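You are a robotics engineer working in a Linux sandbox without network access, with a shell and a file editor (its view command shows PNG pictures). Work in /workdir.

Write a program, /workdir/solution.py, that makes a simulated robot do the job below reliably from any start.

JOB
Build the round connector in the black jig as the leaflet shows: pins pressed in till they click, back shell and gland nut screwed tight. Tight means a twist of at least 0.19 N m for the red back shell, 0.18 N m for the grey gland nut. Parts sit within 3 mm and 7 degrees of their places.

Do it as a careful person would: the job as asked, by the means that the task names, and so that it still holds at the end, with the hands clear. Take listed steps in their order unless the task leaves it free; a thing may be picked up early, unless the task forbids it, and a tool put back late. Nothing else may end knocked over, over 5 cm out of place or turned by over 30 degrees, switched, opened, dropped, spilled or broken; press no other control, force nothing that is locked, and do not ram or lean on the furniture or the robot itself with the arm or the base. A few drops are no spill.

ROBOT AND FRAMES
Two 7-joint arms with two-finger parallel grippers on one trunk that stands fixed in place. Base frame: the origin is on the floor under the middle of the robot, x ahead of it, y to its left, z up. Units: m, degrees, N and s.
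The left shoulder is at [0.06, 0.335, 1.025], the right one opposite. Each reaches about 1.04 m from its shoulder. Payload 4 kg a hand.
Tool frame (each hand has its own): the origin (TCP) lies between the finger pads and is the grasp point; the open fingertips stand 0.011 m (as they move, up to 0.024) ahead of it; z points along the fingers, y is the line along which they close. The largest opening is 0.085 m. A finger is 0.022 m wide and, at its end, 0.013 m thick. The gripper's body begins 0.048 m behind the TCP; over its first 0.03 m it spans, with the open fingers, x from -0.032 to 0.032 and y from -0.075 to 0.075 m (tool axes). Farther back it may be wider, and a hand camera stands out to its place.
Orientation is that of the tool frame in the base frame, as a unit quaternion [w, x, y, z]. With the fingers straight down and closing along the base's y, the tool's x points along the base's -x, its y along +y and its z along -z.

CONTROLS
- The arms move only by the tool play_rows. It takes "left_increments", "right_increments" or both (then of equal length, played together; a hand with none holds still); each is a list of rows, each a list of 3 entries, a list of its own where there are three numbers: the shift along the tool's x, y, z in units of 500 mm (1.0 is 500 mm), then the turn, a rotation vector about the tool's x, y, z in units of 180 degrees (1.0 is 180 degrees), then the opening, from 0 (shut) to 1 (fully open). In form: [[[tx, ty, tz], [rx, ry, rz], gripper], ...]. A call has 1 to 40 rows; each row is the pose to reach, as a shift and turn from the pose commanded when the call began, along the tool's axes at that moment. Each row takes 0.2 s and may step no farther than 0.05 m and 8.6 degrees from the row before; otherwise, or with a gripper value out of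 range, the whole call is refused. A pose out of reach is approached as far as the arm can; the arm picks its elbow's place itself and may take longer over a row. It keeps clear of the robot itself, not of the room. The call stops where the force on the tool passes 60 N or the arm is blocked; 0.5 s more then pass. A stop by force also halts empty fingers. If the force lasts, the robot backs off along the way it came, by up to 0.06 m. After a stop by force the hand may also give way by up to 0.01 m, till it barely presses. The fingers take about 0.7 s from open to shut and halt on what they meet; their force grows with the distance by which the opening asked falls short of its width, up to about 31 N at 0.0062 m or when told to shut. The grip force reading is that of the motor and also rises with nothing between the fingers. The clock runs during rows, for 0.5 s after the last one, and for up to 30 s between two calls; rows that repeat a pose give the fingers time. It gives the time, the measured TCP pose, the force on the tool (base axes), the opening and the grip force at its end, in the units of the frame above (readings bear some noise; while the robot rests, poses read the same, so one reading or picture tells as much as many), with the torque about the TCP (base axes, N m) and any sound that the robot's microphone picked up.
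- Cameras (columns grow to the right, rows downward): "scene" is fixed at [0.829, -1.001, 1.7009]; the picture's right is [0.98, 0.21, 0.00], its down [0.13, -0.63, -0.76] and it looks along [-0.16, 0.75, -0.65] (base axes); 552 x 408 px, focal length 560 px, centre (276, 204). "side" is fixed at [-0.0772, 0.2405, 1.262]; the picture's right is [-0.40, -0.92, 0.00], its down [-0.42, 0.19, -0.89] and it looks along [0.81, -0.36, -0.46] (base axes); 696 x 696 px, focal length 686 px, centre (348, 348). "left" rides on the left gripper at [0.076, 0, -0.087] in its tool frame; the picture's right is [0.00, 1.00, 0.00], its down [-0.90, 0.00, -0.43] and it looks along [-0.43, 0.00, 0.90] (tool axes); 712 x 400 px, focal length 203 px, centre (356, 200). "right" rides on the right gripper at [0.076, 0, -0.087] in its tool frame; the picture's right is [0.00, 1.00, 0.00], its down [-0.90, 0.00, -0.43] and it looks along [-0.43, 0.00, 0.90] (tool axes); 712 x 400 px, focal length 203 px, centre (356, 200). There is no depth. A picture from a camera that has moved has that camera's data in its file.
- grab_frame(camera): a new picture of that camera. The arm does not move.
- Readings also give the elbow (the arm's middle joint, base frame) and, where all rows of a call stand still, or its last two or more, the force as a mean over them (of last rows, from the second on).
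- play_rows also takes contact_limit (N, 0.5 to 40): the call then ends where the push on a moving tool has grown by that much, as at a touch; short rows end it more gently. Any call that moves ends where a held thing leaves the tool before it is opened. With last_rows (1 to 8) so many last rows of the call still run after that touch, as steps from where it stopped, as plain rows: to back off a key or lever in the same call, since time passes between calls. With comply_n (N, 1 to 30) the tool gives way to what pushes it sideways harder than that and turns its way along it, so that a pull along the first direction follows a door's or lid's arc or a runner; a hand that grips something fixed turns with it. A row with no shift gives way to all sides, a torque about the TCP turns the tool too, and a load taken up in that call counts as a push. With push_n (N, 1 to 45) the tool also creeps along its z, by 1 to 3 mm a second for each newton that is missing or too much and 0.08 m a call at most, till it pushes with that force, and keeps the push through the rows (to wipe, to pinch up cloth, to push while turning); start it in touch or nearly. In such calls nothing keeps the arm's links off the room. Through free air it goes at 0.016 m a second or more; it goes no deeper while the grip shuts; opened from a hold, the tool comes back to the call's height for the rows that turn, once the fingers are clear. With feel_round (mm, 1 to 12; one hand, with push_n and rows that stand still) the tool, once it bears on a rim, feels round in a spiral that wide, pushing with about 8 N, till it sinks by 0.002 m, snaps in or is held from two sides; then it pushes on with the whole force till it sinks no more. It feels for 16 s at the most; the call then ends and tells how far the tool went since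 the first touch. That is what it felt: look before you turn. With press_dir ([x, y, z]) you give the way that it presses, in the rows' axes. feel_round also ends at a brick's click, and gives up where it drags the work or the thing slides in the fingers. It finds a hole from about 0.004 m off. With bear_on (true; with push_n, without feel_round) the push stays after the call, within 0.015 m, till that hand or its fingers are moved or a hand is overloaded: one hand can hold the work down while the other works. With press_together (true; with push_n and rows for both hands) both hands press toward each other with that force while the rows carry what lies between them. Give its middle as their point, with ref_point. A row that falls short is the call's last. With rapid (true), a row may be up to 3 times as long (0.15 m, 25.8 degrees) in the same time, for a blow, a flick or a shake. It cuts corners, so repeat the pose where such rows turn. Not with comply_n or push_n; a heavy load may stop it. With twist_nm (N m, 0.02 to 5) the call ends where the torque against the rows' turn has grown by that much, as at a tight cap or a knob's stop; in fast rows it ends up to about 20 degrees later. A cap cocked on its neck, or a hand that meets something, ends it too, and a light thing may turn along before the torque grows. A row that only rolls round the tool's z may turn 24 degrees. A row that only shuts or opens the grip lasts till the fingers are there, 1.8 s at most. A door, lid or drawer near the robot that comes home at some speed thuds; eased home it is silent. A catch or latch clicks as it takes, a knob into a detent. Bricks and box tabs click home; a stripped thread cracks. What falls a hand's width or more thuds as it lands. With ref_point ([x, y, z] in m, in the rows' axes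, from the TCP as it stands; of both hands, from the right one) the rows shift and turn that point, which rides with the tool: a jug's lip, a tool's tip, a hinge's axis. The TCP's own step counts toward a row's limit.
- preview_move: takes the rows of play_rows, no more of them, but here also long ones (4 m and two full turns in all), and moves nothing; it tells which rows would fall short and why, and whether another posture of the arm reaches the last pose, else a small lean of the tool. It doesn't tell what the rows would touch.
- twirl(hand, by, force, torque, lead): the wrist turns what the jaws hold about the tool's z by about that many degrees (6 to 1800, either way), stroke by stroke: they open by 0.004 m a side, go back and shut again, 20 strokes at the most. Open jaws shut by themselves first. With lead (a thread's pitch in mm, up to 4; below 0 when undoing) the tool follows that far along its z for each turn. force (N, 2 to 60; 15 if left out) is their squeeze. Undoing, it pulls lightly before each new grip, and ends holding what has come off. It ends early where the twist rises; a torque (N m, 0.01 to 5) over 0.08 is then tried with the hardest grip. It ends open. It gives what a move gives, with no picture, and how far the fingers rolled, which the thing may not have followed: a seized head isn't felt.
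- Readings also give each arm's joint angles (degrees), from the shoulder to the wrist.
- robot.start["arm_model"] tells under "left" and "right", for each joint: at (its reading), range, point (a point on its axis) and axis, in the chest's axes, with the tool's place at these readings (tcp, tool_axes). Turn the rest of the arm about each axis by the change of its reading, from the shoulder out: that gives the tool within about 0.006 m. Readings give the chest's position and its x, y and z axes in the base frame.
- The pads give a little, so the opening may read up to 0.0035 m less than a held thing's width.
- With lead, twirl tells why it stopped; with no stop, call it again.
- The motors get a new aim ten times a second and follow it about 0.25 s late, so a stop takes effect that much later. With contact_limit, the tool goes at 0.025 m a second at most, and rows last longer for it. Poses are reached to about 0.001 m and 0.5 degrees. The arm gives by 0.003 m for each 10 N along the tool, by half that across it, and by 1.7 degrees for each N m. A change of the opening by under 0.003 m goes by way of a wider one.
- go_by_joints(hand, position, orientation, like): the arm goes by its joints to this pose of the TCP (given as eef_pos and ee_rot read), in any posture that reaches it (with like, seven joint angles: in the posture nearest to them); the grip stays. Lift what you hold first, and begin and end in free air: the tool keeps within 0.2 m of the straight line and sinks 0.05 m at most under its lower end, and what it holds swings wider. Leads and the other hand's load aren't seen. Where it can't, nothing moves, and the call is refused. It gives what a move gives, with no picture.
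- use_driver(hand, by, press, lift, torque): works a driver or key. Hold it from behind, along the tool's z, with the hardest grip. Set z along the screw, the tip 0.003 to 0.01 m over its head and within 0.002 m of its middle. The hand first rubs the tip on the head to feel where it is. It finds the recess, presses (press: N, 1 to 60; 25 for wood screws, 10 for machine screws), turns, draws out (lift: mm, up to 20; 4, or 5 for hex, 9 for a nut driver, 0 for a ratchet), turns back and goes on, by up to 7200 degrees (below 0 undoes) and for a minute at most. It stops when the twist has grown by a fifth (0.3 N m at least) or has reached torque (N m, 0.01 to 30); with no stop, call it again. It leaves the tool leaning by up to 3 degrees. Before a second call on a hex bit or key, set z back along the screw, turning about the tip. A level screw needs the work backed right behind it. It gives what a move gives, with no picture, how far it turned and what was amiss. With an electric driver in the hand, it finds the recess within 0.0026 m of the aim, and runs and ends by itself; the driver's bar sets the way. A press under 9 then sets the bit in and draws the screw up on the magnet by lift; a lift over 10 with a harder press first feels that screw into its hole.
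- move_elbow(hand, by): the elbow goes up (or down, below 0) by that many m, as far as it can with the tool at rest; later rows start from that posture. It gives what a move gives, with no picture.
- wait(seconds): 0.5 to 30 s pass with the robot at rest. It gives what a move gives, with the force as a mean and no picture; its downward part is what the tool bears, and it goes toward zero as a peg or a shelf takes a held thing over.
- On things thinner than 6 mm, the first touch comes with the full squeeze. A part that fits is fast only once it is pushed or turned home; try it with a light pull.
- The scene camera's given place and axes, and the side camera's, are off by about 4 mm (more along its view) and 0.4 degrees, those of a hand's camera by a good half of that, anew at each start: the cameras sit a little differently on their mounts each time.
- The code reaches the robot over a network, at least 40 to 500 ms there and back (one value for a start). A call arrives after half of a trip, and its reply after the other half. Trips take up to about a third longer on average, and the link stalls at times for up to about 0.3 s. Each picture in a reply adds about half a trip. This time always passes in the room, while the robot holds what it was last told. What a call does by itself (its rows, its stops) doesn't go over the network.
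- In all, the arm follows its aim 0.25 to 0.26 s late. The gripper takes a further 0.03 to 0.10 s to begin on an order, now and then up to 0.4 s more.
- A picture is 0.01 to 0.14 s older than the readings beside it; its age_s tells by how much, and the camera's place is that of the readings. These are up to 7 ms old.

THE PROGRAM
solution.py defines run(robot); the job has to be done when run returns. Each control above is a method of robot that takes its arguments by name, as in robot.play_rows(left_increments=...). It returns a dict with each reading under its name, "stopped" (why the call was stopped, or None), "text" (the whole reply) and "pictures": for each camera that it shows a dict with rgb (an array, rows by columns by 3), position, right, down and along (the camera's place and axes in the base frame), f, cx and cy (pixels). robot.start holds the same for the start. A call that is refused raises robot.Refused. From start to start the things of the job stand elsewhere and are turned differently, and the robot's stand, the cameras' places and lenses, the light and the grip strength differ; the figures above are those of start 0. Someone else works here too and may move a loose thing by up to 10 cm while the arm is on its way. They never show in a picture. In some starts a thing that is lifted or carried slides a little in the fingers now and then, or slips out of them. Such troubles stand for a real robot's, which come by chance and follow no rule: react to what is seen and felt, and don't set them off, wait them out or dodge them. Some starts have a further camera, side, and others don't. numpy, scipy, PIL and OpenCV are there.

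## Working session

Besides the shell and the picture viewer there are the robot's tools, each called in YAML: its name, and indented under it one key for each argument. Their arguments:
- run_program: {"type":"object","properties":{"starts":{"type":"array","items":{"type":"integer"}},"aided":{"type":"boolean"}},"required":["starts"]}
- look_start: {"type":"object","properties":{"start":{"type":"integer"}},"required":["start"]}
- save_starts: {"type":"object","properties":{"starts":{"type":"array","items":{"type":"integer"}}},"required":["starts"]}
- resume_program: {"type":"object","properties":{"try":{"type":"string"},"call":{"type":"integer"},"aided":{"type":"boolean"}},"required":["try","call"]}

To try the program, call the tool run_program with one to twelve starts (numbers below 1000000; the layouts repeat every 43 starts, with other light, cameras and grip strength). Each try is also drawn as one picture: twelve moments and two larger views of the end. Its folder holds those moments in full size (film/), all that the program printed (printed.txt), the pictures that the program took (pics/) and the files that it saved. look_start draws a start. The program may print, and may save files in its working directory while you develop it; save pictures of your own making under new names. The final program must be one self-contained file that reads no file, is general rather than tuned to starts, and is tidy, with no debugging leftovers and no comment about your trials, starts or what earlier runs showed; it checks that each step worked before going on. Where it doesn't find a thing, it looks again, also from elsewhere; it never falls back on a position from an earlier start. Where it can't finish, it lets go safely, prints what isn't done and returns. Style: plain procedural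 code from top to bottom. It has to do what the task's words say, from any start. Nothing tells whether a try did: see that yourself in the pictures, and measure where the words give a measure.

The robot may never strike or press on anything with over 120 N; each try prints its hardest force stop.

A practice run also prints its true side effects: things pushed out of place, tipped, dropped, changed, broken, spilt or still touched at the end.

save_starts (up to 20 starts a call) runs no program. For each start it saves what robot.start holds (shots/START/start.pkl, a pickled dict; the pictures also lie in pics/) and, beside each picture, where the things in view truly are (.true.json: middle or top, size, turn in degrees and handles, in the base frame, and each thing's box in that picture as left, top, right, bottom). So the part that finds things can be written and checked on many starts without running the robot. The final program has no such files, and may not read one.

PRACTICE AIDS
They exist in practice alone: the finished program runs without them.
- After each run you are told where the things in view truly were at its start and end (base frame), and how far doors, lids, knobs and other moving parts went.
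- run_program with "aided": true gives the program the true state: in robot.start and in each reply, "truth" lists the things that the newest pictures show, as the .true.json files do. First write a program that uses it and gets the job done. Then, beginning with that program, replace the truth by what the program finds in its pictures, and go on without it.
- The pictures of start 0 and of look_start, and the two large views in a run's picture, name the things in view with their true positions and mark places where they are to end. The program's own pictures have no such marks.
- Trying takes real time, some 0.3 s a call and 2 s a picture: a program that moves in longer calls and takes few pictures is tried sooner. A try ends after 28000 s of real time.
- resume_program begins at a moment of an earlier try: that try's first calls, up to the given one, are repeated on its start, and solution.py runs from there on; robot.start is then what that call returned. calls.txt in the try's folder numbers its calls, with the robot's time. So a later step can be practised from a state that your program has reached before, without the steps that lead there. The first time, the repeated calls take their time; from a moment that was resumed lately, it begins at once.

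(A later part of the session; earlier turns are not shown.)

```bash
cd /workdir && cat src/f_find.py src/g_hand.py
```

```text
# ---------------------------------------------------------------- keeping track of the things

LOOSE = ("back", "insert", "spacer", "ring", "shell", "nut", "seal")
RACKED = {"earth": 0.0, "brass 1": -0.068, "brass 2": -0.034, "brass 3": 0.034, "brass 4": 0.068}  # along the rack
IN_RACK = {"earth": 0.004, "brass": 0.007}  # height of a racked pin's foot


def covers(name):
    """The things near enough to hide a part of this one."""
    near = {other: pose for other, pose in S["things"].items() if other != name and apart(pose, S["things"][name]) < 0.1}
    found = [(kind_of(other), pose) for other, pose in near.items() if kind_of(other) in BODIES]
    return found + ([("slab", S["things"]["rack"])] if name in RACKED and name not in S["built"] else [])


def seek(name, views, near=None, radius=0.5, yaws=(0.0,), cell=0.0025):
    """The free spot on the bench that looks most like this thing, and its score."""
    centre = (S["outline"][0] if near is None else near)[:2, 3]
    plan = floor_plan(centre, [radius + 0.09] * 2, cell)
    X = plan["points"] + (S["bench"] + 0.005) * UP
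    allowed = (inside_bench(X) > 0) & (np.linalg.norm(X[..., :2] - centre, axis=-1) < radius)
    allowed &= gaps(X, (name, "rack") if name in RACKED else (name,) + tuple(RACKED)) > 0.008
    return best_spot(plan, views, kind_of(name), allowed, yaws)


def find_rack(views):
    """The rack with its pins, by the green one in its middle."""
    for name in ("rack",) + tuple(RACKED):
        S["things"].pop(name, None)
    earth = seek("earth", views)[0]
    rack = seek("rack", views, earth, 0.004, range(0, 180, 2))[0]
    S["things"]["rack"] = rack = frame(earth[:3, 3], rack[:3, :3])
    for name, x in RACKED.items():
        S["things"][name] = rack @ frame((x, 0, IN_RACK[kind_of(name)]))


def survey(views):
    """Find everything on the bench, roughly."""
    S["outline"] = bench_outline(views)
    jig = S["things"].get("jig")
    S["things"] = {}
    S["things"]["leaflet"] = seek("leaflet", views, yaws=range(-180, 1, 3), cell=0.005)[0]
    S["things"]["jig"] = seek("jig", views)[0] if jig is None else jig
    find_rack(views)
    for name in LOOSE:
        S["things"][name] = seek(name, views)[0]


def over(hand, target, height, yaw, lean=0.0):
    """The tool's pose with its camera aimed at this point, the TCP that high above it."""
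    T = tool_pose((0, 0, 0), yaw, lean)
    eye = (T @ CAMERA)[:3]
    ray = eye[:, 2] - 0.15 * eye[:, 1]
    return within_reach(hand, shifted(T, target - eye[:, 3] + ray * (height + eye[2, 3]) / ray[2]))


def calibrate(hand):
    """Look at the jig from several sides: this fixes its pose, the bench's height and the camera's seat."""
    use(hand)
    views, loose = [], (0.01, 0.01, 0.02, 0.01, 0.01, 10)
    first = 1 if wrist_roll(hand, tool(hand)) > 0 else -1
    for roll, height, lean in ((120, 0.11, 0), (100, 0.05, 0), (10, 0.05, 0), (0, 0.05, 30), (-100, 0.05, 0)):
        top = S["things"]["jig"][:3, 3] + 0.03 * UP
        yaw = bearing(top - shoulder(hand)) + 168 * SIDE[hand] + first * roll
        poses = [over(hand, top, height + extra, yaw, lean) for extra in (0, 0.02, 0.04, 0.07, 0.11)]
        travel(hand, next((T for T in poses if room_at(hand, T) > 0.025), poses[-1]))
        views.append(snap(hand))
        if len(views) == 1:
            jig = seek("jig", views, S["things"]["jig"], 0.04)[0]
            jig = max((measure("jig", shifted(jig, dz * UP), views, any_yaw=True, spread=loose)
                       for dz in (-0.01, 0, 0.01)), key=lambda entry: entry[1])[0]
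        jig, quality = fit("jig", jig, views, loose, mount=len(views) > 1, reaches=(8, 6, 4, 3, 2, 1.5, 1.5))
        S["things"]["jig"], S["bench"] = jig, jig[2, 3]
    if quality < 0.6:
        raise Trouble("the jig could not be measured")
    return views


def look_for(name, view):
    """Measure a part in this view, at its last place or near it. Tells whether it was found."""
    kind, last = kind_of(name), S["things"][name]
    for radius in (0.015, 0.13):
        spot, score = seek(name, [view], last, radius, cell=0.0015)
        S["things"][name] = spot = frame(np.r_[spot[:2, 3], last[2, 3]], last[:3, :3])
        pose, quality = measure(kind, spot, [view], any_yaw=True, covers=covers(name))
        if quality > 0.5 and score > 0.25:
            S["things"][name] = pose
            return True
    S["things"][name] = last
    return False


def notice_moves(view):
    """Follow loose parts that this view shows to have left their places."""
    for name in LOOSE:
        if name in S["built"] or name not in S["things"]:
            continue
        last = S["things"][name]
        uv = project(view, carry(last, EDGES[name][:, :3] * 0.85))
        if sample(view["clear"], uv).min() > 0.99 and sample(colour_maps(view)["bench"], uv).mean() > 0.7:
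            spot, score = seek(name, [view], last, 0.12)
            if score > 0.5:
                S["things"][name] = frame(spot[:3, 3], last[:3, :3])

# ---------------------------------------------------------------- picking up

# The width where the fingers grip, and the height of the fingertips above the foot.
GRIPS = {"shell": (.050, .028), "insert": (.045, .016), "earth": (.011, .054), "brass": (.010, .051),
         "spacer": (.045, .0025), "back": (.059, .025), "seal": (.022, .014), "ring": (.030, .0025), "nut": (.041, .006)}
# What a part goes on, and how far its foot ends above that thing's foot.
SEATS = {"shell": ("jig", .004), "insert": ("shell", .026), "earth": ("insert", -.020), "brass": ("insert", -.017),
         "spacer": ("insert", .026), "back": ("shell", .026), "seal": ("back", .064), "ring": ("back", .076),
         "nut": ("back", .066)}
# How far above its seat a part can first touch, and how far above it the fingers let it go.
ENTRY = {"shell": .022, "insert": .012, "earth": .046, "brass": .043, "spacer": .020, "back": .046,
         "seal": .012, "ring": .010, "nut": .022}
RELEASE = {"earth": .014, "brass": .014, "back": .0063, "nut": .0045}
PIN_HOLES = {"earth": 0, "brass 1": 1, "brass 2": 2, "brass 3": 3, "brass 4": 4}
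PITCH = {"back": 2.0, "nut": 1.5}  # mm
TWIST = 0.32  # N m, well over the least that counts as tight
SPARE = 0.014  # of the opening over a part's width


def height_of(kind):
    return max(top for _, _, top in BODIES[kind])


def seat_of(name):
    """Where a part is to end, by the measured poses of what is built."""
    base, height = SEATS[kind_of(name)]
    below = S["things"][base] if base == "jig" or base in S["built"] else seat_of(base)
    return upright(below[:3, 3], heading(below)) @ frame(HOLES[PIN_HOLES.get(name, 0)] * (name in PIN_HOLES) + height * UP)


def outward(pin):
    """The direction from the connector's middle to this pin's hole."""
    return heading(seat_of(pin)) + bearing(HOLES[PIN_HOLES[pin]])


def grasp_pose(kind, part, yaw, lean):
    """The tool's pose for a standing part; a leaning finger takes it with its lowest corner."""
    width, low = GRIPS[kind]
    T = tool_pose((0, 0, 0), yaw, lean)
    corner = part[:3, 3] + low * UP + along(yaw) * 0.011 * (1 - lean / 55)
    return shifted(T, corner - carry(T, np.array([-0.011, 0, fingertip(width)])))


def trouble_at(hand, T, rise, width, skip):
    """How awkward it is to come down to T from that high above it."""
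    cost = max(strain(hand, T), strain(hand, shifted(T, rise * UP)))
    if cost < np.inf:
        gap = min(room(hand_balls(hand, shifted(T, k * rise * UP), width), skip) for k in (0, 1))
        cost += 2 * ramp(gap, 0.022, 0.004) ** 2 + 2000 * max(0, 0.004 - gap)
    return cost


def roll_between(hand, A, B):
    return abs(wrist_roll(hand, A) - wrist_roll(hand, B)) / 360


def best_place(hand, name, held, start):
    """The cost and the tool's pose of the best way to seat a part that is held like this."""
    kind = kind_of(name)
    seat, back = seat_of(name), np.linalg.inv(held)
    skip = set(S["built"]) | {name, "jig"}
    options = [(np.inf, None)]
    for yaw in range(0, 360, PERIOD.get(kind, 15)):
        T = seat @ upright((0, 0, 0), yaw) @ back
        cost = trouble_at(hand, T, ENTRY[kind] + 0.005, GRIPS[kind][0] + SPARE, skip)
        if name in RACKED:
            cost += abs(wrap(heading(T) - outward(name), 180)) / 180
        options.append((cost + roll_between(hand, start, T), T))
    return min(options, key=lambda option: option[0])


def ready_height(name):
    """How far above its grasp the hand takes the last look at a part."""
    kind = kind_of(name)
    return 0.055 if name in RACKED and "rack" in S["things"] else height_of(kind) - GRIPS[kind][1] + 0.025


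def grasps(hand, name, part, leans):
    """The ways to take a standing part, cheapest first."""
    kind = kind_of(name)
    options = []
    for lean in leans:
        for yaw in range(0, 360, 15):
            T = grasp_pose(kind, part, yaw, lean)
            cost = trouble_at(hand, T, ready_height(name), GRIPS[kind][0] + SPARE, (name,))
            if cost < np.inf and not (kind == "insert" and abs(wrap(yaw - heading(part), 180)) < 45):
                options.append((cost + lean / 25 + roll_between(hand, tool(hand), T), T))
    return sorted(options, key=lambda option: option[0])


def direct_grasp(name, part):
    """The cost and the pose of the best grasp from which the building hand can seat this part."""
    hand, kind = S["builder"], kind_of(name)
    best = (np.inf, None)
    for cost, T in grasps(hand, name, part, (0, 8, 16) if name in RACKED else (0,)):
        if cost < best[0]:
            cost += best_place(hand, name, np.linalg.inv(T) @ part, T)[0]
            best = min(best, (cost, T), key=lambda option: option[0])
    return best


def choose_grasp(name):
    """Hand and pose for taking a part, and whether it has to be brought nearer first."""
    part = S["things"][name]
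    cost, T = direct_grasp(name, part)
    options = [(cost, S["builder"], T, False)]
    if cost > 3.0 and name in LOOSE:
        for hand in HANDS:
            options += [(3.0 + cost + (hand != S["builder"]), hand, T, True)
                        for cost, T in grasps(hand, name, part, range(0, 51, 10))[:1]]
    cost, hand, T, fetch = min(options, key=lambda option: option[0])
    if cost == np.inf:
        raise Trouble("the %s is out of reach" % name)
    return hand, T, fetch


def lower(hand, T, limit):
    """Go to T slowly, and stop at a touch. Tells whether something was touched."""
    return bool(glide(hand, [T], stride=0.005, contact_limit=limit))


def rise(hand, height, stride=0.02):
    glide(hand, [shifted(tool(hand), height * UP)], stride=stride, rest=1)


def holding(hand, name):
    return -0.005 < S["now"][hand + "_width"] - GRIPS[kind_of(name)][0] < 0.003


def approach(name):
    """Bring a hand over the part, looking and choosing afresh until it stands right."""
    for attempt in range(5):
        hand, T, fetch = choose_grasp(name)
        ready = shifted(T, ready_height(name) * UP)
        if attempt and seen and hand == S["busy"] and close_to(tool(hand), ready, 0.03, 50 if attempt > 1 else 20):
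            return hand, T, fetch
        use(hand)
        S["opening"][hand] = max(GRIPS[kind_of(name)][0] + SPARE, 0.05)
        travel(hand, ready)
        view = snap(hand)
        seen = look_for(name, view)
        notice_moves(view)
        if not seen:
            raise Trouble("the %s is not where it was" % name)
    raise Trouble("no steady sight of the %s" % name)


def pick(hand, name, T):
    """Take a part that has just been measured, and lift it."""
    kind, part = kind_of(name), S["things"][name]
    S["opening"][hand] = GRIPS[kind][0] + SPARE
    above = shifted(T, (height_of(kind) - GRIPS[kind][1] + 0.006) * UP)
    glide(hand, [shifted(T, ready_height(name) * UP), above], stride=0.025, rest=1)
    settle(hand, above, 0.001)
    if lower(hand, T, 5) and tool(hand)[2, 3] - T[2, 3] > 0.002:
        rise(hand, ready_height(name))
        raise Trouble("the fingers met something beside the %s" % name)
    settle(hand, T, 0.0005)
    set_opening(hand, 0)
    if not holding(hand, name):
        set_opening(hand, GRIPS[kind][0] + SPARE)
        rise(hand, ready_height(name))
        raise Trouble("the fingers missed the %s" % name)
    back = np.linalg.inv(tool(hand))
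    pose = back @ part
    pivot = back @ upright(part[:3, 3] + (GRIPS[kind][1] + 0.005) * UP, heading(tool(hand)))
    centred = (0, -pivot[1, 3], 0)
    S["held"] = {"name": name, "hand": hand, "pose": shifted(pose, centred), "pivot": shifted(pivot, centred)}
    rise(hand, 0.055 if name in RACKED else 0.02)


GRIPPED = (0.001, 0.0003, 0.001, 0.3, 1.0, 1.0)
SLID = (0.006, 0.0005, 0.006, 1.0, 10, 5)


def look_at_held():
    """Measure the held part's pose in the hand."""
    held = S["held"]
    hand, kind = held["hand"], kind_of(held["name"])
    if not holding(hand, held["name"]):
        raise Trouble("the %s slipped out of the fingers" % held["name"])
    view = snap(hand)
    guess, pivot = view["tool"] @ held["pose"], view["tool"] @ held["pivot"]
    spin = np.r_[np.ones(5), 1.0 if kind in PERIOD else 0.001]
    pose, quality = fit(kind, guess, [view], GRIPPED * spin, pivot, reaches=(2.5, 2, 1.5))
    steps = np.arange(-0.012, 0.0121, 0.001)
    tilted = [pivot @ frame(R=turn("y", tilt)) @ np.linalg.inv(pivot) @ guess for tilt in range(-18, 19, 3)]
    for start in scan(kind, tilted, box_corners(steps, [0], steps) @ pivot[:3, :3].T, view)[:2]:
        slid, better = fit(kind, guess, [view], SLID * spin, pivot, start=start)
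        if better > quality + 0.12:
            pose, quality = slid, better
    held["pose"] = np.linalg.inv(view["tool"]) @ pose
    return quality


def let_go(hand, clear):
    """Open the fingers and draw them up by that much."""
    name = S["held"]["name"]
    S["things"][name] = tool(hand) @ S["held"]["pose"]
    S["held"] = None
    set_opening(hand, GRIPS[kind_of(name)][0] + SPARE)
    rise(hand, clear)


def set_down_nearer(hand, name):
    """Stand the held part on a free spot where the building hand can take it upright."""
    kind, back = kind_of(name), np.linalg.inv(S["held"]["pose"])
    X = floor_plan(S["outline"][0][:2, 3], (0.5, 0.5), 0.02)["points"].reshape(-1, 3) + S["bench"] * UP
    gap = np.minimum(gaps(X + 0.005 * UP, (name,)), inside_bench(X) - 0.02) - GRIPS[kind][0] / 2
    span = np.linalg.norm(X + (WRIST + 0.05) * UP - shoulder(S["builder"]), axis=1)
    costs = (4 * ramp(gap, 0.07, 0.0) ** 2 + 40 * np.maximum(0, np.abs(span - 0.51) - 0.15)
             + np.linalg.norm(X - S["things"]["jig"][:3, 3], axis=1) + np.linalg.norm(X - tool(hand)[:3, 3], axis=1))
    best = (np.inf, None)
    for k in np.argsort(costs):
        if gap[k] > 0.01 and costs[k] < best[0]:
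            for yaw in range(0, 360, 15):
                T = upright(X[k], yaw) @ back
                cost = costs[k] + trouble_at(hand, T, ready_height(name), GRIPS[kind][0] + SPARE, (name,))
                best = min(best, (cost + roll_between(hand, tool(hand), T), T), key=lambda option: option[0])
    if best[1] is None:
        raise Trouble("there is no free spot for the %s" % name)
    travel(hand, shifted(best[1], 0.012 * UP))
    lower(hand, shifted(best[1], -0.012 * UP), 3)
    let_go(hand, ready_height(name))
    part = S["things"][name]
    S["things"][name] = upright(np.r_[part[:2, 3], S["bench"]], heading(part))


def take(name):
    """Get the part into the building hand."""
    for _ in range(3):
        hand, T, fetch = approach(name)
        pick(hand, name, T)
        look_at_held()
        if not fetch:
            return
        set_down_nearer(hand, name)
    raise Trouble("the %s could not be brought within reach" % name)
```

```bash
cd /workdir && cat src/h_job.py exp.py dev_hooks.py build.py off.py show.sh
```

```text
# ---------------------------------------------------------------- the job

ORDER = ("shell", "insert", *RACKED, "spacer", "back", "seal", "ring", "nut")
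SEATED = (0.0007, 0.0007, 0.0005, 0.5, 0.5, 2.0)


def line_up(hand, name):
    """Carry the held part to just above its seat. Returns the tool's pose with the part seated."""
    above = (ENTRY[kind_of(name)] + 0.0025) * UP
    for attempt in range(2):
        T = best_place(hand, name, S["held"]["pose"], tool(hand))[1]
        if T is None:
            raise Trouble("the %s cannot be turned to its seat" % name)
        if attempt == 0:
            travel(hand, shifted(T, above + 0.012 * UP))
            look_at_held()
    glide(hand, [shifted(T, above)], stride=0.01, rest=1)
    settle(hand, shifted(T, above), 0.0005, S["held"]["pose"][:3, 3])
    return T


def set_in(hand, name):
    """Lower the held part into its seat, feeling for the opening if it catches on a rim."""
    kind = kind_of(name)
    for attempt in range(3):
        T = shifted(line_up(hand, name), RELEASE.get(kind, 0) * UP)
        down = (-UP @ T[:3, :3]).tolist()
        lower(hand, shifted(T, (name not in RACKED) * -0.002 * UP), 5)
        for push in ({"push_n": 8}, {"push_n": 10, "feel_round": 4 + attempt}, None):
            if not holding(hand, name):
                raise Trouble("the %s slipped out of the fingers" % name)
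            if tool(hand)[2, 3] - T[2, 3] < 0.0015:
                return
            if push:
                stay(hand, 6, press_dir=down, **push)
        rise(hand, T[2, 3] - RELEASE.get(kind, 0) + ENTRY[kind] + 0.01 - tool(hand)[2, 3])
    raise Trouble("the %s does not go into its seat" % name)


def press_pin(hand, name):
    """Press a pin home with the edge of the shut fingertips, which so miss its neighbours."""
    top = seat_of(name)[:3, 3] + (height_of(kind_of(name)) + fingertip(0)) * UP + 0.0075 * along(outward(name))
    poses = [tool_pose(top, outward(name) + yaw) for yaw in (-15, 0, 15, 165, 180, 195)]
    T = min(poses, key=lambda T: trouble_at(hand, T, 0.01, 0, S["built"] + [name, "jig"]) + roll_between(hand, T, tool(hand)))
    S["opening"][hand] = 0.0
    travel(hand, shifted(T, 0.008 * UP), rest=1)
    for force in (8, 16):
        settle(hand, shifted(T, 0.008 * UP), 0.0008)
        lower(hand, shifted(T, -0.002 * UP), 3)
        stay(hand, 4, push_n=force)
        proud = tool(hand)[2, 3] - T[2, 3]
        rise(hand, 0.008 - proud)
        if "snap" in S["heard"] and abs(proud) < 0.002:
            return
    raise Trouble("the %s did not click" % name)


def screw_down(hand, name):
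    """Turn a part that stands on its thread until it holds the twist."""
    for _ in range(5):
        reply = ask("twirl", hand=hand, by=1440, lead=PITCH[name], torque=TWIST)
        S["opening"][hand] = min(reply[hand + "_width"], FULL_OPENING)
        if "torque asked" in (reply["stopped"] or "") and float(reply["fingers rolled"]) < 20:
            return
    raise Trouble("the %s does not come tight" % name)


def check_seated(hand, name):
    """Look at a part in its seat and keep its measured pose."""
    kind, seat = kind_of(name), seat_of(name)
    S["things"][name] = seat
    view = snap(hand)
    spread = SEATED[:5] + (SEATED[5] if kind in PERIOD else 0.01,)
    pose, quality = fit(kind, seat, [view], spread, covers=covers(name), reaches=(3, 2, 1.5, 1.5))
    if quality < 0.35 or abs(pose[2, 3] - seat[2, 3]) > 0.002:
        raise Trouble("the %s does not sit right" % name)
    S["things"][name] = upright(np.r_[pose[:2, 3], seat[2, 3]], heading(pose))


def build(name):
    hand, kind = S["builder"], kind_of(name)
    take(name)
    set_in(hand, name)
    S["heard"] = ""
    if name in RACKED:
        let_go(hand, 0.004)
        S["things"][name] = seat_of(name)
        press_pin(hand, name)
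        S["opening"][hand] = 0.05
        rise(hand, 0.02)
    elif name in PITCH:
        S["held"] = None
        S["things"][name] = seat_of(name)
        screw_down(hand, name)
        rise(hand, ready_height(name))
    else:
        let_go(hand, ready_height(name))
    check_seated(hand, name)
    S["built"].append(name)


def choose_builder():
    def cost(hand):
        seat = S["things"]["jig"][:3, 3]
        spans = [np.linalg.norm(p + WRIST * UP - shoulder(hand)) for p in (seat + 0.06 * UP, seat + 0.18 * UP)]
        spans += [np.linalg.norm(S["things"][name][:3, 3] + (WRIST + 0.1) * UP - shoulder(hand)) for name in RACKED]
        loose = [np.linalg.norm(S["things"][name][:3, 3] + (WRIST + 0.05) * UP - shoulder(hand)) for name in LOOSE]
        beyond = np.maximum(0, np.abs(np.array(spans + loose) - 0.5) - 0.19)
        return beyond @ ([400] * 2 + [40] * 5 + [10] * 7) + 0.1 * spans[0]
    return min(HANDS, key=cost)


def begin(robot):
    S.update(robot=robot, now=robot.start, things={}, built=[], held=None, busy=None, heard="",
             opening={hand: FULL_OPENING for hand in HANDS},
             offsets={hand: [] for hand in HANDS}, mount={hand: np.zeros(6) for hand in HANDS})
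    views = [make_view(camera, picture, robot.start) for camera, picture in robot.start["pictures"].items()]
    S["bench"] = bench_height(views)
    survey(views)
    S["builder"] = choose_builder()
    survey(views + calibrate(S["builder"]))
def run(robot):
    try:
        begin(robot)
        for name in ORDER:
            checkpoint(name)
            build(name)
        park(S['builder'])
        log('ALL DONE')
    except Trouble as e:
        log('TROUBLE',e); checkpoint('trouble')
        for c in ('scene',S['busy']): snap(c)
        log({k:tr(k) for k in D['truth'] if k in SHORT.values()})


# ================= development hooks
import pickle, base64, time, traceback, zlib
np.set_printoptions(precision=2, suppress=True, linewidth=200)
D = {"calls": 0, "truth": {}, "n": 0, "views": []}
SHORT={'flanged shell':'shell','orange insert':'insert','white pin spacer':'spacer','black rubber seal':'seal','yellow clamp ring':'ring','green earth pin':'earth','brass pin':'brass','red back shell':'back','grey gland nut':'nut','pin rack':'rack','leaflet':'leaflet'}
def ps(T): return f"({T[0,3]*1e3:.1f} {T[1,3]*1e3:.1f} {T[2,3]*1e3:.1f} y{heading(T):.1f} t{slant(T):.1f})"
def log(*a): print(f"[{D['calls']} {S['now']['time_s']:.0f}s]", *a)
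def tr(kind):
    return [({k: v for k, v in t.items() if k not in ('name', 'box', 'size', 'box_px')}) for t in D["truth"].get(kind, [])]
_ask = ask
def ask(control, **arguments):
    D["calls"] += 1
    r = _ask(control, **arguments)
    if r.get("truth"):
        seen = {}
        for t in r["truth"]: seen.setdefault(SHORT.get(t["name"], t["name"]), []).append(t)
        D["truth"].update(seen)
    extra = {k: v for k, v in r.items() if not k.startswith(("left", "right", "chest")) and k not in ("text", "pictures", "truth", "time_s") and v and not k.startswith("stopped in")}
    if extra.get("stopped") and "as much as was asked" in extra["stopped"]: extra["stopped"] = "TOUCH z%.1f" % (tool(S["busy"])[2, 3] * 1000)
    if "push_n" in arguments: extra["push"] = "%s z%.1f" % ({k: v for k, v in arguments.items() if k in ("push_n", "feel_round")}, tool(S["busy"])[2, 3] * 1000)
    if extra:
        h = S.get("busy") or "right"
        log(control, {k: str(v)[:70 if k == 'stopped' and 'as much as' in str(v) else 400] for k, v in extra.items()}, r.get(h + "_contact_force"), "w", r.get(h + "_width"))
    return r
_snap = snap
def snap(camera):
    v = _snap(camera)
    D["n"] += 1
    keep = {k: v[k] for k in v if k != "rgb" and k != "clear"}
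    keep.update(rgb=v["rgb"].astype(np.uint8), clear=v["clear"].astype(np.uint8))
    pickle.dump({"view": keep, "S": state(), "truth": D["truth"]}, open(f"v{D['calls']:04d}.pkl", "wb"))
    return v
def state(): return {k: v for k, v in S.items() if k != "robot" and k != "now"} | {"now": {k: v for k, v in S["now"].items() if k != "pictures"}}
def checkpoint(tag):
    pickle.dump(state(), open(f"state_{D['calls']:04d}_{tag.replace(' ','')}.pkl", "wb")); log("checkpoint", tag)
def spy(name, after):
    f = globals()[name]
    def g(*a, **k):
        r = f(*a, **k)
        try: after(r, *a, **k)
        except Exception: traceback.print_exc()
        return r
    globals()[name] = g
spy("look_for", lambda r, name, *a, **k: log("look_for", name, r, ps(S["things"][name]), "q", round(D.get("q", 0), 2)))
spy("measure", lambda r, *a, **k: D.update(q=r[1]))
spy("choose_grasp", lambda r, name: log("choose", name, r[0], ps(r[1]), r[2]))
spy("look_at_held", lambda r: log("held", S["held"]["name"], "q", r and round(r, 2), S["held"]["pose"][:3, 3] * 1000, "axis", np.degrees(S["held"]["pose"][:2, 2]), "w", S["now"][S["held"]["hand"] + "_width"]))
spy("pick", lambda r, hand, name, T: log("picked", name, S["held"]["pose"][:3, 3] * 1000, "axis", np.degrees(S["held"]["pose"][:2, 2])))
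spy("calibrate", lambda r, hand: log("calibrated", hand, ps(S["things"]["jig"]), S["mount"][hand] * 1000, round(match("jig", S["things"]["jig"], r), 2)))
spy("survey", lambda r, v: log("survey", S["bench"], {k: ps(p) for k, p in S["things"].items() if not k.startswith("brass")}))
def terr(name, T):
    best = None
    for t in D["truth"].get(kind_of(name), []):
        if "centre" not in t: continue
        h = {"shell": .038, "insert": .026, "earth": .066, "brass": .063, "spacer": .012, "back": .076, "seal": .022, "ring": .012, "nut": .0265}[kind_of(name)]
        c = carry(T, np.array([0, .0018 * (name == "insert"), h / 2])); d = (c - t["centre"]) * 1000
        if best is None or np.linalg.norm(d) < np.linalg.norm(best[0]): best = (d, t["tilt"], round(wrap(heading(T) - t["yaw"], PERIOD.get(name, 1e-3)), 1))
    return "" if best is None else f"ERR {np.round(best[0],1)} tilt {best[1]} dyaw {best[2]}"
spy("fit", lambda r, *a, **k: D.update(qf=r[1], pf=r[0]))
spy("check_seated", lambda r, hand, name: log("seated", name, "q", round(D["qf"], 2), "off", (D["pf"][:3, 3] - seat_of(name)[:3, 3]) * 1000, terr(name, D["pf"])))
spy("look_at_held", lambda r: log("      ", terr(S["held"]["name"], tool(S["held"]["hand"]) @ S["held"]["pose"])))
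spy("look_for", lambda r, name, *a, **k: log("      ", terr(name, S["things"][name])))
spy("set_in", lambda r, hand, name: log("set_in", name, ((tool(hand) @ S["held"]["pose"])[:3, 3] - seat_of(name)[:3, 3]) * 1000))
def resume(robot):
    S.update(pickle.loads(zlib.decompress(base64.b64decode(STATE)))); S.update(robot=robot, now=robot.start); S.setdefault("heard", ""); D["calls"] = CALL
"""build.py [exp.py [statefile]] : final if no args"""
import sys,glob,base64,zlib,re
code=''.join(open(f).read()+'\n' for f in sorted(glob.glob('/workdir/src/[a-z]_*.py'))).rstrip()+'\n'
if len(sys.argv)>1:
    code+=open('/workdir/dev_hooks.py').read()
    if len(sys.argv)>2:
        code+=f"\nSTATE={base64.b64encode(zlib.compress(open(sys.argv[2],'rb').read())).decode()!r}\nCALL={int(re.findall(r'state_([0-9]+)',sys.argv[2])[0])}\n"
    code+='\n'+open(sys.argv[1]).read()
compile(code,'solution.py','exec')
open('/workdir/solution.py','w').write(code)
import pickle,glob,time,sys
for f in sorted(glob.glob('/workdir/src/[a-h]_*.py')): exec(compile(open(f).read(),f,'exec'))
np.set_printoptions(precision=2,suppress=True,linewidth=200)
def reset():
    S.update(offsets={h:[] for h in HANDS},mount={h:np.zeros(6) for h in HANDS},bench=0.74)
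def pk(n,run='006_start4',cam='right'):
    d=pickle.load(open(f'/workdir/runs/{run}/{n}.pkl','rb')); return make_view(cam,d['pic'],d['r'])
def ps(T): return f"({T[0,3]*1e3:.2f} {T[1,3]*1e3:.2f} {T[2,3]*1e3:.2f} yaw {heading(T):.1f} tilt {slant(T):.1f})"
def draw(view,kind,pose,covers=(),size=400,dots=True,pad=0.65):
    rows=outline(kind,pose,view,covers); uv=project(view,carry(pose,rows[:,:3]))
    al=project(view,carry(pose,np.vstack([EDGES[kind][:,:3],[[0,0,0]]])))
    c=(al.min(0)+al.max(0))/2; h=(al.max(0)-al.min(0)).max()*pad; z=size/2/h
    im=cv2.warpAffine(view['rgb'][:,:,::-1].astype(np.uint8).copy(),np.array([[z,0,size/2-z*c[0]],[0,z,size/2-z*c[1]]]),(size,size),flags=cv2.INTER_CUBIC)
    if dots:
        for p in (uv-c)*z+size/2: cv2.circle(im,(int(p[0]*8),int(p[1]*8)),8,(255,0,255),-1,cv2.LINE_AA,3)
    return im
def sheet(ims,n=5,out='/workdir/tmp/a.png'):
    ims=list(ims)
    while len(ims)%n: ims.append(ims[0]*0)
    cv2.imwrite(out,np.vstack([np.hstack(ims[i:i+n]) for i in range(0,len(ims),n)]))
def lv(run,n):
    d=pickle.load(open(glob.glob(f'/workdir/runs/{run:03d}_*/v{n:04d}.pkl')[0] if isinstance(run,int) else glob.glob(f'/workdir/runs/{run}/v{n:04d}.pkl')[0],'rb'))
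    S.clear(); S.update(d['S']); v=d['view']; v['rgb']=v['rgb'].astype(np.float32); v['clear']=v['clear'].astype(np.float32); v['truth']=d['truth']; return v
def crop(view,uv,h,size=400):
    z=size/2/h
    return cv2.warpAffine(view['rgb'][:,:,::-1].astype(np.uint8).copy(),np.array([[z,0,size/2-z*uv[0]],[0,z,size/2-z*uv[1]]]),(size,size),flags=cv2.INTER_CUBIC)
def side(view,pose,half=0.016,z0=-0.008,z1=0.075,res=0.0001,gain=1.0):
    eye=carry(np.linalg.inv(pose),camera_pose(view)[:3,3]); u=along(bearing(eye)+90)
    a,z=np.meshgrid(np.arange(-half,half,res),np.arange(z1,z0,-res))
    im=cv2.remap(view['rgb'],*np.moveaxis(project(view,carry(pose,a[...,None]*u+z[...,None]*UP)).astype(np.float32),-1,0),cv2.INTER_CUBIC)
    im=np.clip(im*gain,0,255)[:,:,::-1].astype(np.uint8).copy()
    for k in range(int(np.ceil(z0*200)),int(z1*200)+1):
        y=int((z1-k/200)/res); cv2.line(im,(0,y),(25,y),(0,255,255),1); cv2.putText(im,str(k*5),(27,y+4),0,0.4,(0,255,255))
    for k in range(-15,16,5):
        x=int((k/1e3+half)/res); cv2.line(im,(x,0),(x,15),(0,255,255),1)
    return im
#!/bin/bash
sed -e "s/, 'stopped in row [0-9]* ([a-z]* hand)': \"[^\"]*\"//" -e "s/the force on the tool changed by as muc\?/TOUCH/" runs/$1*/printed.txt | cut -c1-${2:-330} | grep -v "checkpoint\|^left\|^chest"
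```

```bash
cd /workdir && ./show.sh 015_start0 260 | tail -32; echo ------; ./show.sh 015_start5 260 | tail -40
```

```text
[36 93s] seated shell q 0.78 off [-0.37  0.03  0.4 ] ERR [ 0.6 -0.3 -1.1] tilt 0 dyaw -0.5
[36 93s] choose insert right (715.0 -162.5 776.3 y-135.0 t0.0) False
[38 96s] look_for insert True (715.9 -160.4 738.5 y-133.3 t0.0) q 0.81
[38 96s]        ERR [ 0.2 -0.7 -1.5] tilt 0 dyaw -0.3
[38 96s] choose insert right (715.9 -160.4 776.3 y180.0 t0.0) False
[40 100s] look_for insert True (715.3 -160.2 738.5 y-133.1 t0.0) q 0.84
[40 100s]        ERR [-0.4 -0.4 -1.5] tilt 0 dyaw -0.1
[40 100s] choose insert right (715.3 -160.2 776.3 y180.0 t0.0) False
[48 112s] picked insert [ 0.04  0.   38.29] axis [ 0.11 -0.  ]
[49 112s] held insert q 0.77 [ 0.15  0.2  37.94] axis [ 0.78 -0.02] w 0.0452
[49 112s]        ERR [-0.4 -0.2 -1.6] tilt 0 dyaw -0.5
[51 117s] held insert q 0.75 [-0.05  0.16 37.68] axis [ 1.21 -0.01] w 0.0452
[51 117s]        ERR [-0.   0.  -1.3] tilt 1 dyaw -0.7
[57 126s] set_in insert [0.63 0.05 0.52]
[60 129s] seated insert q 0.82 off [ 0.51 -0.15  0.2 ] ERR [ 0.4 -0.2 -1.3] tilt 0 dyaw 0.2
[60 129s] choose earth right (481.3 101.2 822.2 y-45.0 t8.0) False
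[62 134s] look_for earth True (485.2 103.1 742.5 y166.0 t0.0) q 0.67
[62 134s]        ERR [ 0.2 -0.9 -1.5] tilt 0 dyaw -0.0
[62 134s] choose earth right (486.5 101.7 822.2 y-45.0 t8.0) False
[71 148s] picked earth [-9.12 -0.17 78.99] axis [7.98 0.16]
[72 148s] held earth q 0.62 [-9.58 -0.12 79.17] axis [8.31 0.13] w 0.0113
[72 148s]        ERR [ 1.  -0.9 -1.2] tilt 0 dyaw -0.0
[74 153s] held earth q 0.44 [-36.9    0.23  66.4 ] axis [22.64 -0.07] w 0.0113
[74 153s]        ERR [-15.1 -14.8   6.2] tilt 0 dyaw -0.0
[80 162s] play_rows {'stopped': 'TOUCH z845.1'} [1.2, -0.1, 0.4] w 0.0113
[81 164s] play_rows {'push': "{'push_n': 8} z844.6"} [-2.3, -1.1, 7.8] w 0.0113
[82 172s] play_rows {'stopped': 'stopped in row 6 (right hand): it sank and bears again, or is held from two sides; the commanded pose is now the measured one', 'the right tool went since the first touch': '[0.0059, 0.0041, -0.0422]', 'push': "{'push_n': 10, '
[82 172s] set_in earth [ 12.36   9.26 -21.87]
[89 182s] play_rows {'push': "{'push_n': 8} z823.0"} [0.0, 0.3, 0.6] w 0.0004
[92 187s] play_rows {'push': "{'push_n': 16} z819.9"} [-3.1, -2.4, 9.4] w 0.0004
[93 188s] TROUBLE the earth did not click
[95 188s] {'shell': [{'centre': [0.678, -0.028, 0.763], 'yaw': -45.0, 'tilt': 0, 'foot_top_z': [0.744, 0.782]}], 'insert': [{'centre': [0.679, -0.027, 0.783], 'yaw': -43.0, 'tilt': 0, 'foot_top_z': [0.77, 0.796]}], 'spacer': [{'centre': [0.716, 0.086, 0.746], 
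------
[28 88s] set_in shell [-0.94 -0.57 -0.7 ]
[31 91s] seated shell q 0.8 off [-0.42 -0.35  0.29] ERR [ 0.4  0.1 -0.8] tilt 0 dyaw 0.1
[31 91s] choose insert right (572.5 120.0 776.8 y-75.0 t0.0) False
[33 95s] look_for insert True (572.0 124.2 738.9 y-130.5 t0.0) q 0.77
[33 95s]        ERR [ 0.4  0.  -1.1] tilt 0 dyaw 0.5
[33 95s] choose insert right (572.0 124.2 776.8 y180.0 t0.0) False
[35 102s] look_for insert True (572.1 124.3 738.9 y-130.6 t0.0) q 0.8
[35 102s]        ERR [ 0.5  0.1 -1.1] tilt 0 dyaw 0.4
[35 102s] choose insert right (572.1 124.3 776.8 y180.0 t0.0) False
[45 118s] picked insert [-0.4  -0.   37.86] axis [-0.11  0.  ]
[46 118s] held insert q 0.76 [-0.58  0.23 37.73] axis [ 0.27 -0.02] w 0.0448
[46 118s]        ERR [ 0.5 -0.  -0.6] tilt 0 dyaw 0.3
[48 123s] held insert q 0.82 [-0.62  0.18 37.68] axis [ 0.36 -0.05] w 0.0448
[48 123s]        ERR [ 0.3 -0.1 -0.2] tilt 0 dyaw 0.0
[52 130s] set_in insert [-0.37  0.24  0.37]
[55 134s] seated insert q 0.85 off [-0.54  0.07  0.14] ERR [ 0.1  0.5 -0.9] tilt 0 dyaw 0.3
[55 134s] choose earth right (422.5 75.0 821.3 y-75.0 t0.0) False
[57 138s] look_for earth True (419.4 79.6 742.9 y130.0 t0.0) q 0.76
[57 138s]        ERR [ 0.4 -0.4 -1.1] tilt 0 dyaw -0.0
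[57 138s] choose earth right (419.4 79.6 821.3 y-75.0 t0.0) False
[62 148s] picked earth [-0.26  0.14 78.66] axis [ 0.18 -0.14]
[63 148s] held earth q 0.86 [-4.74  0.43 82.5 ] axis [ 2.03 -0.43] w 0.0114
[63 148s]        ERR [ 1.3 -4.5 -4.6] tilt 1 dyaw 0.0
[65 152s] held earth q 0.38 [-4.4   0.4  82.51] axis [ 1.82 -0.42] w 0.0114
[65 152s]        ERR [-3.  -2.9 -5.3] tilt 2 dyaw 0.0
[71 162s] play_rows {'stopped': 'TOUCH z873.2'} [0.1, -0.6, 1.1] w 0.0114
[72 164s] play_rows {'push': "{'push_n': 8} z873.1"} [-1.3, 0.2, 9.0] w 0.0114
[73 181s] play_rows {'the right tool went since the first touch': '[0.0018, -0.0024, -0.004]', 'push': "{'push_n': 10, 'feel_round': 4} z869.1"} [-1.2, 2.5, 6.7] w 0.0114
[76 185s] held earth q 0.44 [-2.75  0.45 80.27] axis [-1.58 -0.44] w 0.0114
[76 185s]        ERR [-2.8 -3.9 -7.4] tilt 3 dyaw 0.0
[81 193s] play_rows {'stopped': 'TOUCH z869.0'} [-0.1, -0.3, 0.3] w 0.0114
[82 195s] play_rows {'push': "{'push_n': 8} z852.7"} [0.1, -1.0, -0.6] w 0.0114
[83 199s] play_rows {'stopped': 'stopped in row 6 (right hand): it sank and bears again, or is held from two sides; the commanded pose is now the measured one', 'the right tool went since the first touch': '[-0.0004, -0.0005, -0.0007]', 'heard': 'snap', 'push'
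[83 199s] set_in earth [-1.72 -0.93 -5.08]
[89 208s] play_rows {'stopped': 'TOUCH z840.0'} [0.5, -0.5, 1.3] w 0.0
[90 210s] play_rows {'push': "{'push_n': 8} z839.7"} [-2.0, -1.8, 9.6] w 0.0
[96 218s] play_rows {'stopped': 'TOUCH z839.9'} [-0.3, 0.3, 0.0] w 0.0
[97 220s] play_rows {'push': "{'push_n': 16} z839.7"} [-3.5, -1.6, 15.5] w 0.0
[98 221s] TROUBLE the earth did not click
[100 221s] {'shell': [{'centre': [0.573, -0.063, 0.763], 'yaw': -45.0, 'tilt': 0, 'foot_top_z': [0.744, 0.782]}], 'insert': [{'centre': [0.574, -0.062, 0.783], 'yaw': -44.0, 'tilt': 0, 'foot_top_z': [0.77, 0.796]}], 'spacer': [{'centre': [0.894, -0.143, 0.746]
```

```bash
cd /workdir && ./show.sh 015_start1 230 | tail -150
```

```text
[45 107s] seated insert q 0.84 off [ 0.22 -0.6   0.06] ERR [-0.4  0.1 -0.3] tilt 0 dyaw -0.4
[45 107s] choose earth left (557.5 152.5 822.0 y90.0 t0.0) False
[47 111s] look_for earth True (558.5 154.2 743.6 y138.0 t0.0) q 0.8
[47 111s]        ERR [ 0.5  0.2 -0.4] tilt 0 dyaw 0.0
[47 111s] choose earth left (558.5 154.2 822.0 y105.0 t0.0) False
[56 124s] picked earth [ 0.01 -0.17 78.01] axis [-0.02  0.16]
[57 124s] held earth q 0.69 [-1.28 -0.03 77.84] axis [0.43 0.11] w 0.0109
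[57 124s]        ERR [-0.4  1.2  0.3] tilt 0 dyaw 0.0
[59 128s] held earth q 0.74 [-1.27 -0.04 77.98] axis [0.52 0.15] w 0.0109
[59 128s]        ERR [ 1.1  1.2 -0.4] tilt 0 dyaw 0.0
[61 133s] set_in earth [ 1.    0.19 13.42]
[65 138s] play_rows {'stopped': 'TOUCH z840.5', 'heard': 'snap'} [0.3, 0.1, -1.0] w 0.0001
[66 140s] play_rows {'push': "{'push_n': 8} z839.7"} [-0.3, -0.2, 6.9] w 0.0001
[69 143s] seated earth q 0.56 off [0.21 0.03 0.12] ERR [-0.2  0.3 -0.3] tilt 0 dyaw 0.0
[69 143s] choose brass 1 left (608.0 107.0 822.0 y120.0 t0.0) False
[71 147s] look_for brass 1 True (608.2 108.0 746.6 y138.0 t0.0) q 0.92
[71 147s]        ERR [0.2 0.  0.1] tilt 0 dyaw -0.0
[71 147s] choose brass 1 left (608.2 108.0 822.0 y120.0 t0.0) False
[76 156s] picked brass 1 [ 0.38  0.19 75.71] axis [-0.11 -0.2 ]
[77 156s] held brass 1 q 0.64 [-0.24  0.03 75.66] axis [ 0.17 -0.11] w 0.0098
[77 156s]        ERR [-0.5  0.4 -0.6] tilt 0 dyaw -0.0
[79 159s] held brass 1 q 0.73 [-0.3   0.28 75.91] axis [ 0.36 -0.22] w 0.0098
[79 159s]        ERR [ 0.1  0.2 -1. ] tilt 1 dyaw 0.0
[85 168s] set_in brass 1 [ 0.16  0.61 14.  ]
[89 174s] play_rows {'stopped': 'TOUCH z840.0', 'heard': 'snap'} [0.1, 0.0, 0.5] w 0.0001
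[90 175s] play_rows {'push': "{'push_n': 8} z839.7"} [-1.9, 0.4, 7.5] w 0.0001
[93 178s] seated brass 1 q 0.63 off [ 0.06  0.17 -0.01] ERR [-0.3 -0.  -0.9] tilt 0 dyaw 0.0
[93 178s] choose brass 2 left (582.8 129.7 822.0 y135.0 t0.0) False
[95 182s] look_for brass 2 True (583.3 131.2 746.6 y138.0 t0.0) q 0.89
[95 182s]        ERR [0.3 0.2 0.1] tilt 0 dyaw 0.0
[95 182s] choose brass 2 left (583.3 131.2 822.0 y150.0 t0.0) False
[103 195s] picked brass 2 [ 0.67 -0.12 76.01] axis [-0.44  0.12]
[104 195s] held brass 2 q 0.61 [ 0.35 -0.46 76.12] axis [-0.22  0.28] w 0.0095
[104 195s]        ERR [-0.7  0.3 -0.8] tilt 0 dyaw 0.0
[106 199s] held brass 2 q 0.84 [ 0.17 -0.36 76.04] axis [-0.37  0.22] w 0.0095
[106 199s]        ERR [-1.2  0.2 -0.4] tilt 1 dyaw -0.0
[109 204s] set_in brass 2 [-0.12 -0.17 13.87]
[113 210s] play_rows {'stopped': 'TOUCH z839.9', 'heard': 'snap'} [0.1, -0.6, -0.3] w 0.0
[114 212s] play_rows {'push': "{'push_n': 8} z839.6"} [-2.6, 1.3, 8.1] w 0.0
[117 214s] seated brass 2 q 0.71 off [-0.06 -0.13 -0.04] ERR [-0.1  0.3 -0.9] tilt 0 dyaw 0.0
[117 214s] choose brass 3 left (532.2 175.3 822.0 y165.0 t0.0) False
[119 218s] look_for brass 3 True (533.2 177.4 746.6 y138.0 t0.0) q 0.85
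[119 218s]        ERR [-0.8  0.4  0.1] tilt 0 dyaw 0.0
[119 218s] choose brass 3 left (533.2 177.4 822.0 y165.0 t0.0) False
[124 227s] picked brass 3 [ 0.22 -0.14 75.21] axis [-0.21  0.14]
[125 227s] held brass 3 q 0.59 [ 0.18  0.19 75.24] axis [-0.17  0.01] w 0.0096
[125 227s]        ERR [-0.4 -0.1  0.1] tilt 0 dyaw -0.0
[127 232s] held brass 3 q 0.21 [ 0.13  0.19 75.32] axis [-0.03 -0.  ] w 0.0096
[127 232s]        ERR [ 0.   0.5 -0.7] tilt 0 dyaw -0.0
[130 237s] set_in brass 3 [ 0.21 -0.13 13.58]
[134 243s] play_rows {'stopped': 'TOUCH z839.9', 'heard': 'snap'} [0.4, -0.6, 0.9] w 0.0
[135 245s] play_rows {'push': "{'push_n': 8} z839.6"} [-1.9, 1.2, 9.2] w 0.0
[138 247s] seated brass 3 q 0.41 off [0.03 0.11 0.03] ERR [ 0.2  0.7 -0.9] tilt 0 dyaw 0.0
[138 247s] choose brass 4 left (507.0 198.0 822.0 y120.0 t0.0) False
[140 252s] look_for brass 4 True (508.5 200.6 746.6 y138.0 t0.0) q 0.91
[140 252s]        ERR [-0.5  0.6  0.1] tilt 0 dyaw 0.0
[140 252s] choose brass 4 left (508.5 200.6 822.0 y135.0 t0.0) False
[148 264s] picked brass 4 [ 0.33  0.02 75.51] axis [-0.26 -0.02]
[149 264s] held brass 4 q 0.61 [ 0.28  0.33 75.76] axis [-0.08 -0.15] w 0.0097
[149 264s]        ERR [-0.6 -0.1 -0.7] tilt 0 dyaw 0.0
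[151 268s] held brass 4 q 0.3 [-0.18  0.35 75.64] axis [ 0.14 -0.15] w 0.0097
[151 268s]        ERR [-1.1  0.3 -0.9] tilt 0 dyaw -0.0
[157 277s] set_in brass 4 [ 0.19  0.99 14.07]
[163 285s] play_rows {'stopped': 'TOUCH z840.0', 'heard': 'snap'} [-0.1, -0.1, 0.8] w 0.0
[164 287s] play_rows {'push': "{'push_n': 8} z839.8"} [-3.0, 0.8, 8.0] w 0.0
[167 289s] seated brass 4 q 0.48 off [ 0.26  0.3  -0.07] ERR [-0.4 -0.2 -1. ] tilt 0 dyaw 0.0
[167 289s] choose spacer right (783.6 -246.4 765.5 y-135.0 t10.0) True
[170 301s] look_for spacer True (789.5 -241.7 739.6 y40.4 t0.0) q 0.76
[170 301s]        ERR [ 2.5  0.3 -0.4] tilt 0 dyaw 0.4
[170 301s] choose spacer right (788.1 -243.1 765.5 y-135.0 t10.0) True
[177 312s] picked spacer [-2.89  0.02 26.72] axis [10.22 -0.18]
[178 312s] held spacer q 0.81 [-5.33  1.63 29.47] axis [11.68  0.01] w 0.0451
[178 312s]        ERR [ 1.9 -0.9 -3.6] tilt 0 dyaw 0.1
[180 319s] play_rows {'stopped': 'TOUCH z766.2'} [0.4, 0.2, -0.1] w 0.0451
[182 322s] choose spacer left (478.0 77.9 763.9 y150.0 t0.0) False
[185 332s] look_for spacer True (476.0 77.0 739.6 y147.1 t0.0) q 0.95
[185 332s]        ERR [-0.   0.  -0.4] tilt 0 dyaw 0.1
[185 332s] choose spacer left (476.0 77.0 763.9 y150.0 t0.0) False
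[191 340s] picked spacer [ 0.15 -0.02 24.01] axis [-0.08  0.14]
[192 340s] held spacer q 0.84 [ 0.21  0.21 23.89] axis [0.25 0.17] w 0.0449
[192 340s]        ERR [-0.1 -0.4 -0.9] tilt 0 dyaw 0.4
[194 344s] held spacer q 0.83 [ 0.12  0.23 23.93] axis [0.35 0.18] w 0.0449
[194 344s]        ERR [-0.1 -0.2 -0.8] tilt 1 dyaw 0.3
[200 352s] set_in spacer [-0.25 -0.03 -0.22]
[203 355s] seated spacer q 0.81 off [0.04 0.37 0.28] ERR [ 0.4  0.2 -0.1] tilt 0 dyaw 0.4
[203 355s] choose back right (887.6 -158.8 786.7 y-165.0 t30.0) True
[206 367s] look_for back True (898.1 -149.1 739.6 y-0.0 t0.0) q 0.65
[206 367s]        ERR [ 3.1 -2.1 -0.4] tilt 0 dyaw -0.0
[206 367s] choose back right (893.2 -150.4 786.7 y-165.0 t30.0) True
[212 378s] picked back [-20.05  -0.06  43.65] axis [28.88  0.12]
[213 378s] held back q 0.52 [-19.69   0.72  57.32] axis [22.96  0.14] w 0.0583
[213 378s]        ERR [  4.6   0.3 -11.8] tilt 0 dyaw -0.0
[215 386s] play_rows {'stopped': 'TOUCH z790.7'} [1.2, 0.4, 0.1] w 0.0583
[217 389s] choose back left (457.8 77.3 783.7 y180.0 t0.0) False
[220 399s] look_for back True (453.5 74.5 739.6 y30.2 t0.0) q 0.8
[220 399s]        ERR [-0.5 -0.5 -0.4] tilt 0 dyaw -0.0
[220 399s] choose back left (453.5 74.5 783.7 y180.0 t0.0) False
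[228 411s] picked back [-0.31 -0.12 43.61] axis [0.46 0.23]
[229 411s] held back q 0.67 [ 0.18 -0.07 43.26] axis [0.13 0.37] w 0.0587
[229 411s]        ERR [-0.2  0.2  0.3] tilt 0 dyaw -0.0
[231 415s] held back q 0.65 [ 0.33 -0.07 43.16] axis [0.12 0.41] w 0.0587
[231 415s]        ERR [ 0.4 -0.3  0.6] tilt 0 dyaw -0.0
[234 421s] play_rows {'stopped': 'TOUCH z819.7'} [-0.2, 0.2, 0.3] w 0.0587
[234 421s] set_in back [-0.09  0.17  6.95]
[235 484s] twirl {'fingers rolled': '930.0', 'strokes': '6'} [-0.5, -0.2, -0.2] w 0.0732
[236 510s] twirl {'stopped': 'the twist at the wrist rose to the torque asked for', 'fingers rolled': '143.0', 'strokes': '3'} [-0.9, 0.5, -0.3] w 0.0732
[237 522s] twirl {'stopped': 'the twist at the wrist rose to the torque asked for', 'fingers rolled': '2.0', 'strokes': '2'} [-0.8, -0.4, -0.2] w 0.0732
[239 524s] seated back q 0.78 off [0.21 0.18 0.22] ERR [ 0.3 -0.3 -0.2] tilt 0 dyaw -0.0
[239 524s] choose seal left (657.5 50.0 777.7 y90.0 t0.0) False
[241 528s] look_for seal True (657.5 52.3 739.6 y-0.0 t0.0) q 0.94
[241 528s]        ERR [-0.5  0.3 -0.4] tilt 0 dyaw -0.0
[241 528s] choose seal left (657.5 52.3 777.7 y90.0 t0.0) False
[251 541s] picked seal [ 0.71 -0.11 38.31] axis [-0.16  0.32]
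[252 541s] held seal q 0.76 [ 0.4  -0.07 38.44] axis [0.24 0.3 ] w 0.0219
[252 541s]        ERR [ 0.2  0.5 -0.4] tilt 0 dyaw -0.0
[254 545s] held seal q 0.55 [ 0.36  0.02 38.49] axis [0.3  0.32] w 0.0219
[254 545s]        ERR [ 0.3  0.3 -0.8] tilt 0 dyaw 0.0
[260 553s] set_in seal [ 0.2   0.39 -0.28]
[263 556s] seated seal q 0.67 off [ 0.16 -0.2   0.  ] ERR [-0.5  0.4 -0.4] tilt 0 dyaw 0.0
[263 556s] choose ring left (430.0 -25.0 765.7 y60.0 t0.0) False
[265 559s] look_for ring True (432.0 -22.3 739.6 y-0.0 t0.0) q 0.88
[265 559s]        ERR [ 0.   0.7 -0.4] tilt 0 dyaw -0.0
[265 559s] choose ring left (432.0 -22.3 765.7 y60.0 t0.0) False
[270 567s] picked ring [ 0.14  0.03 26.11] axis [ 0.02 -0.26]
[271 567s] held ring q 0.67 [-0.2   0.02 26.39] axis [ 0.03 -0.24] w 0.0297
[271 567s]        ERR [ 0.1  0.9 -0.5] tilt 0 dyaw 0.0
[273 570s] held ring q 0.68 [-0.28  0.07 26.48] axis [ 0.28 -0.25] w 0.0297
[273 570s]        ERR [-0.2  0.8 -0.3] tilt 0 dyaw -0.0
[279 579s] play_rows {'stopped': 'TOUCH z881.3'} [0.1, -0.3, 0.1] w 0.0297
[280 581s] play_rows {'push': "{'push_n': 8} z873.2"} [-0.5, 0.1, -0.7] w 0.0297
[280 581s] set_in ring [-0.61 -0.38  1.13]
[283 583s] seated ring q 0.81 off [-0.75 -0.15 -0.16] ERR [-0.4  0.5 -0.6] tilt 0 dyaw -0.0
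[283 583s] choose nut left (702.5 5.0 768.0 y60.0 t0.0) False
[285 587s] look_for nut True (703.3 5.9 739.6 y-0.0 t0.0) q 0.86
[285 587s]        ERR [ 0.3  0.9 -0.2] tilt 0 dyaw -0.0
[285 587s] choose nut left (703.3 5.9 768.0 y60.0 t0.0) False
[294 599s] picked nut [-0.15  0.   29.01] axis [-0.26 -0.02]
[295 599s] held nut q 0.82 [-0.35  0.14 29.27] axis [-0.05  0.02] w 0.0397
[295 599s]        ERR [ 0.7  1.  -0.5] tilt 0 dyaw 0.0
[297 603s] held nut q 0.89 [-0.42  0.19 29.35] axis [-0.1   0.05] w 0.0397
[297 603s]        ERR [ 0.3  0.6 -0.4] tilt 0 dyaw -0.0
[300 608s] play_rows {'stopped': 'TOUCH z873.0'} [-1.0, -0.3, -0.4] w 0.0397
[301 610s] play_rows {'push': "{'push_n': 8} z872.9"} [-1.7, 2.5, 7.3] w 0.0397
[302 627s] play_rows {'the left tool went since the first touch': '[0.004, 0.0028, -0.0028]', 'push': "{'push_n': 10, 'feel_round': 4} z870.1"} [-10.3, 1.7, 9.6] w 0.0397
[302 627s] set_in nut [4.13 2.86 5.17]
[303 688s] twirl {'fingers rolled': '800.0', 'strokes': '5'} [0.9, 0.7, -0.3] w 0.0587
[304 728s] twirl {'stopped': 'the twist at the wrist rose to the torque asked for', 'fingers rolled': '270.0', 'strokes': '4'} [0.0, -0.1, -0.7] w 0.0587
[305 740s] twirl {'stopped': 'the twist at the wrist rose to the torque asked for', 'fingers rolled': '2.0', 'strokes': '2'} [-0.4, 1.2, 0.5] w 0.0587
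[307 741s] seated nut q 0.9 off [-0.46  0.12  0.03] ERR [-0.2 -0.3 -0.1] tilt 0 dyaw -0.0
[308 747s] ALL DONE
```

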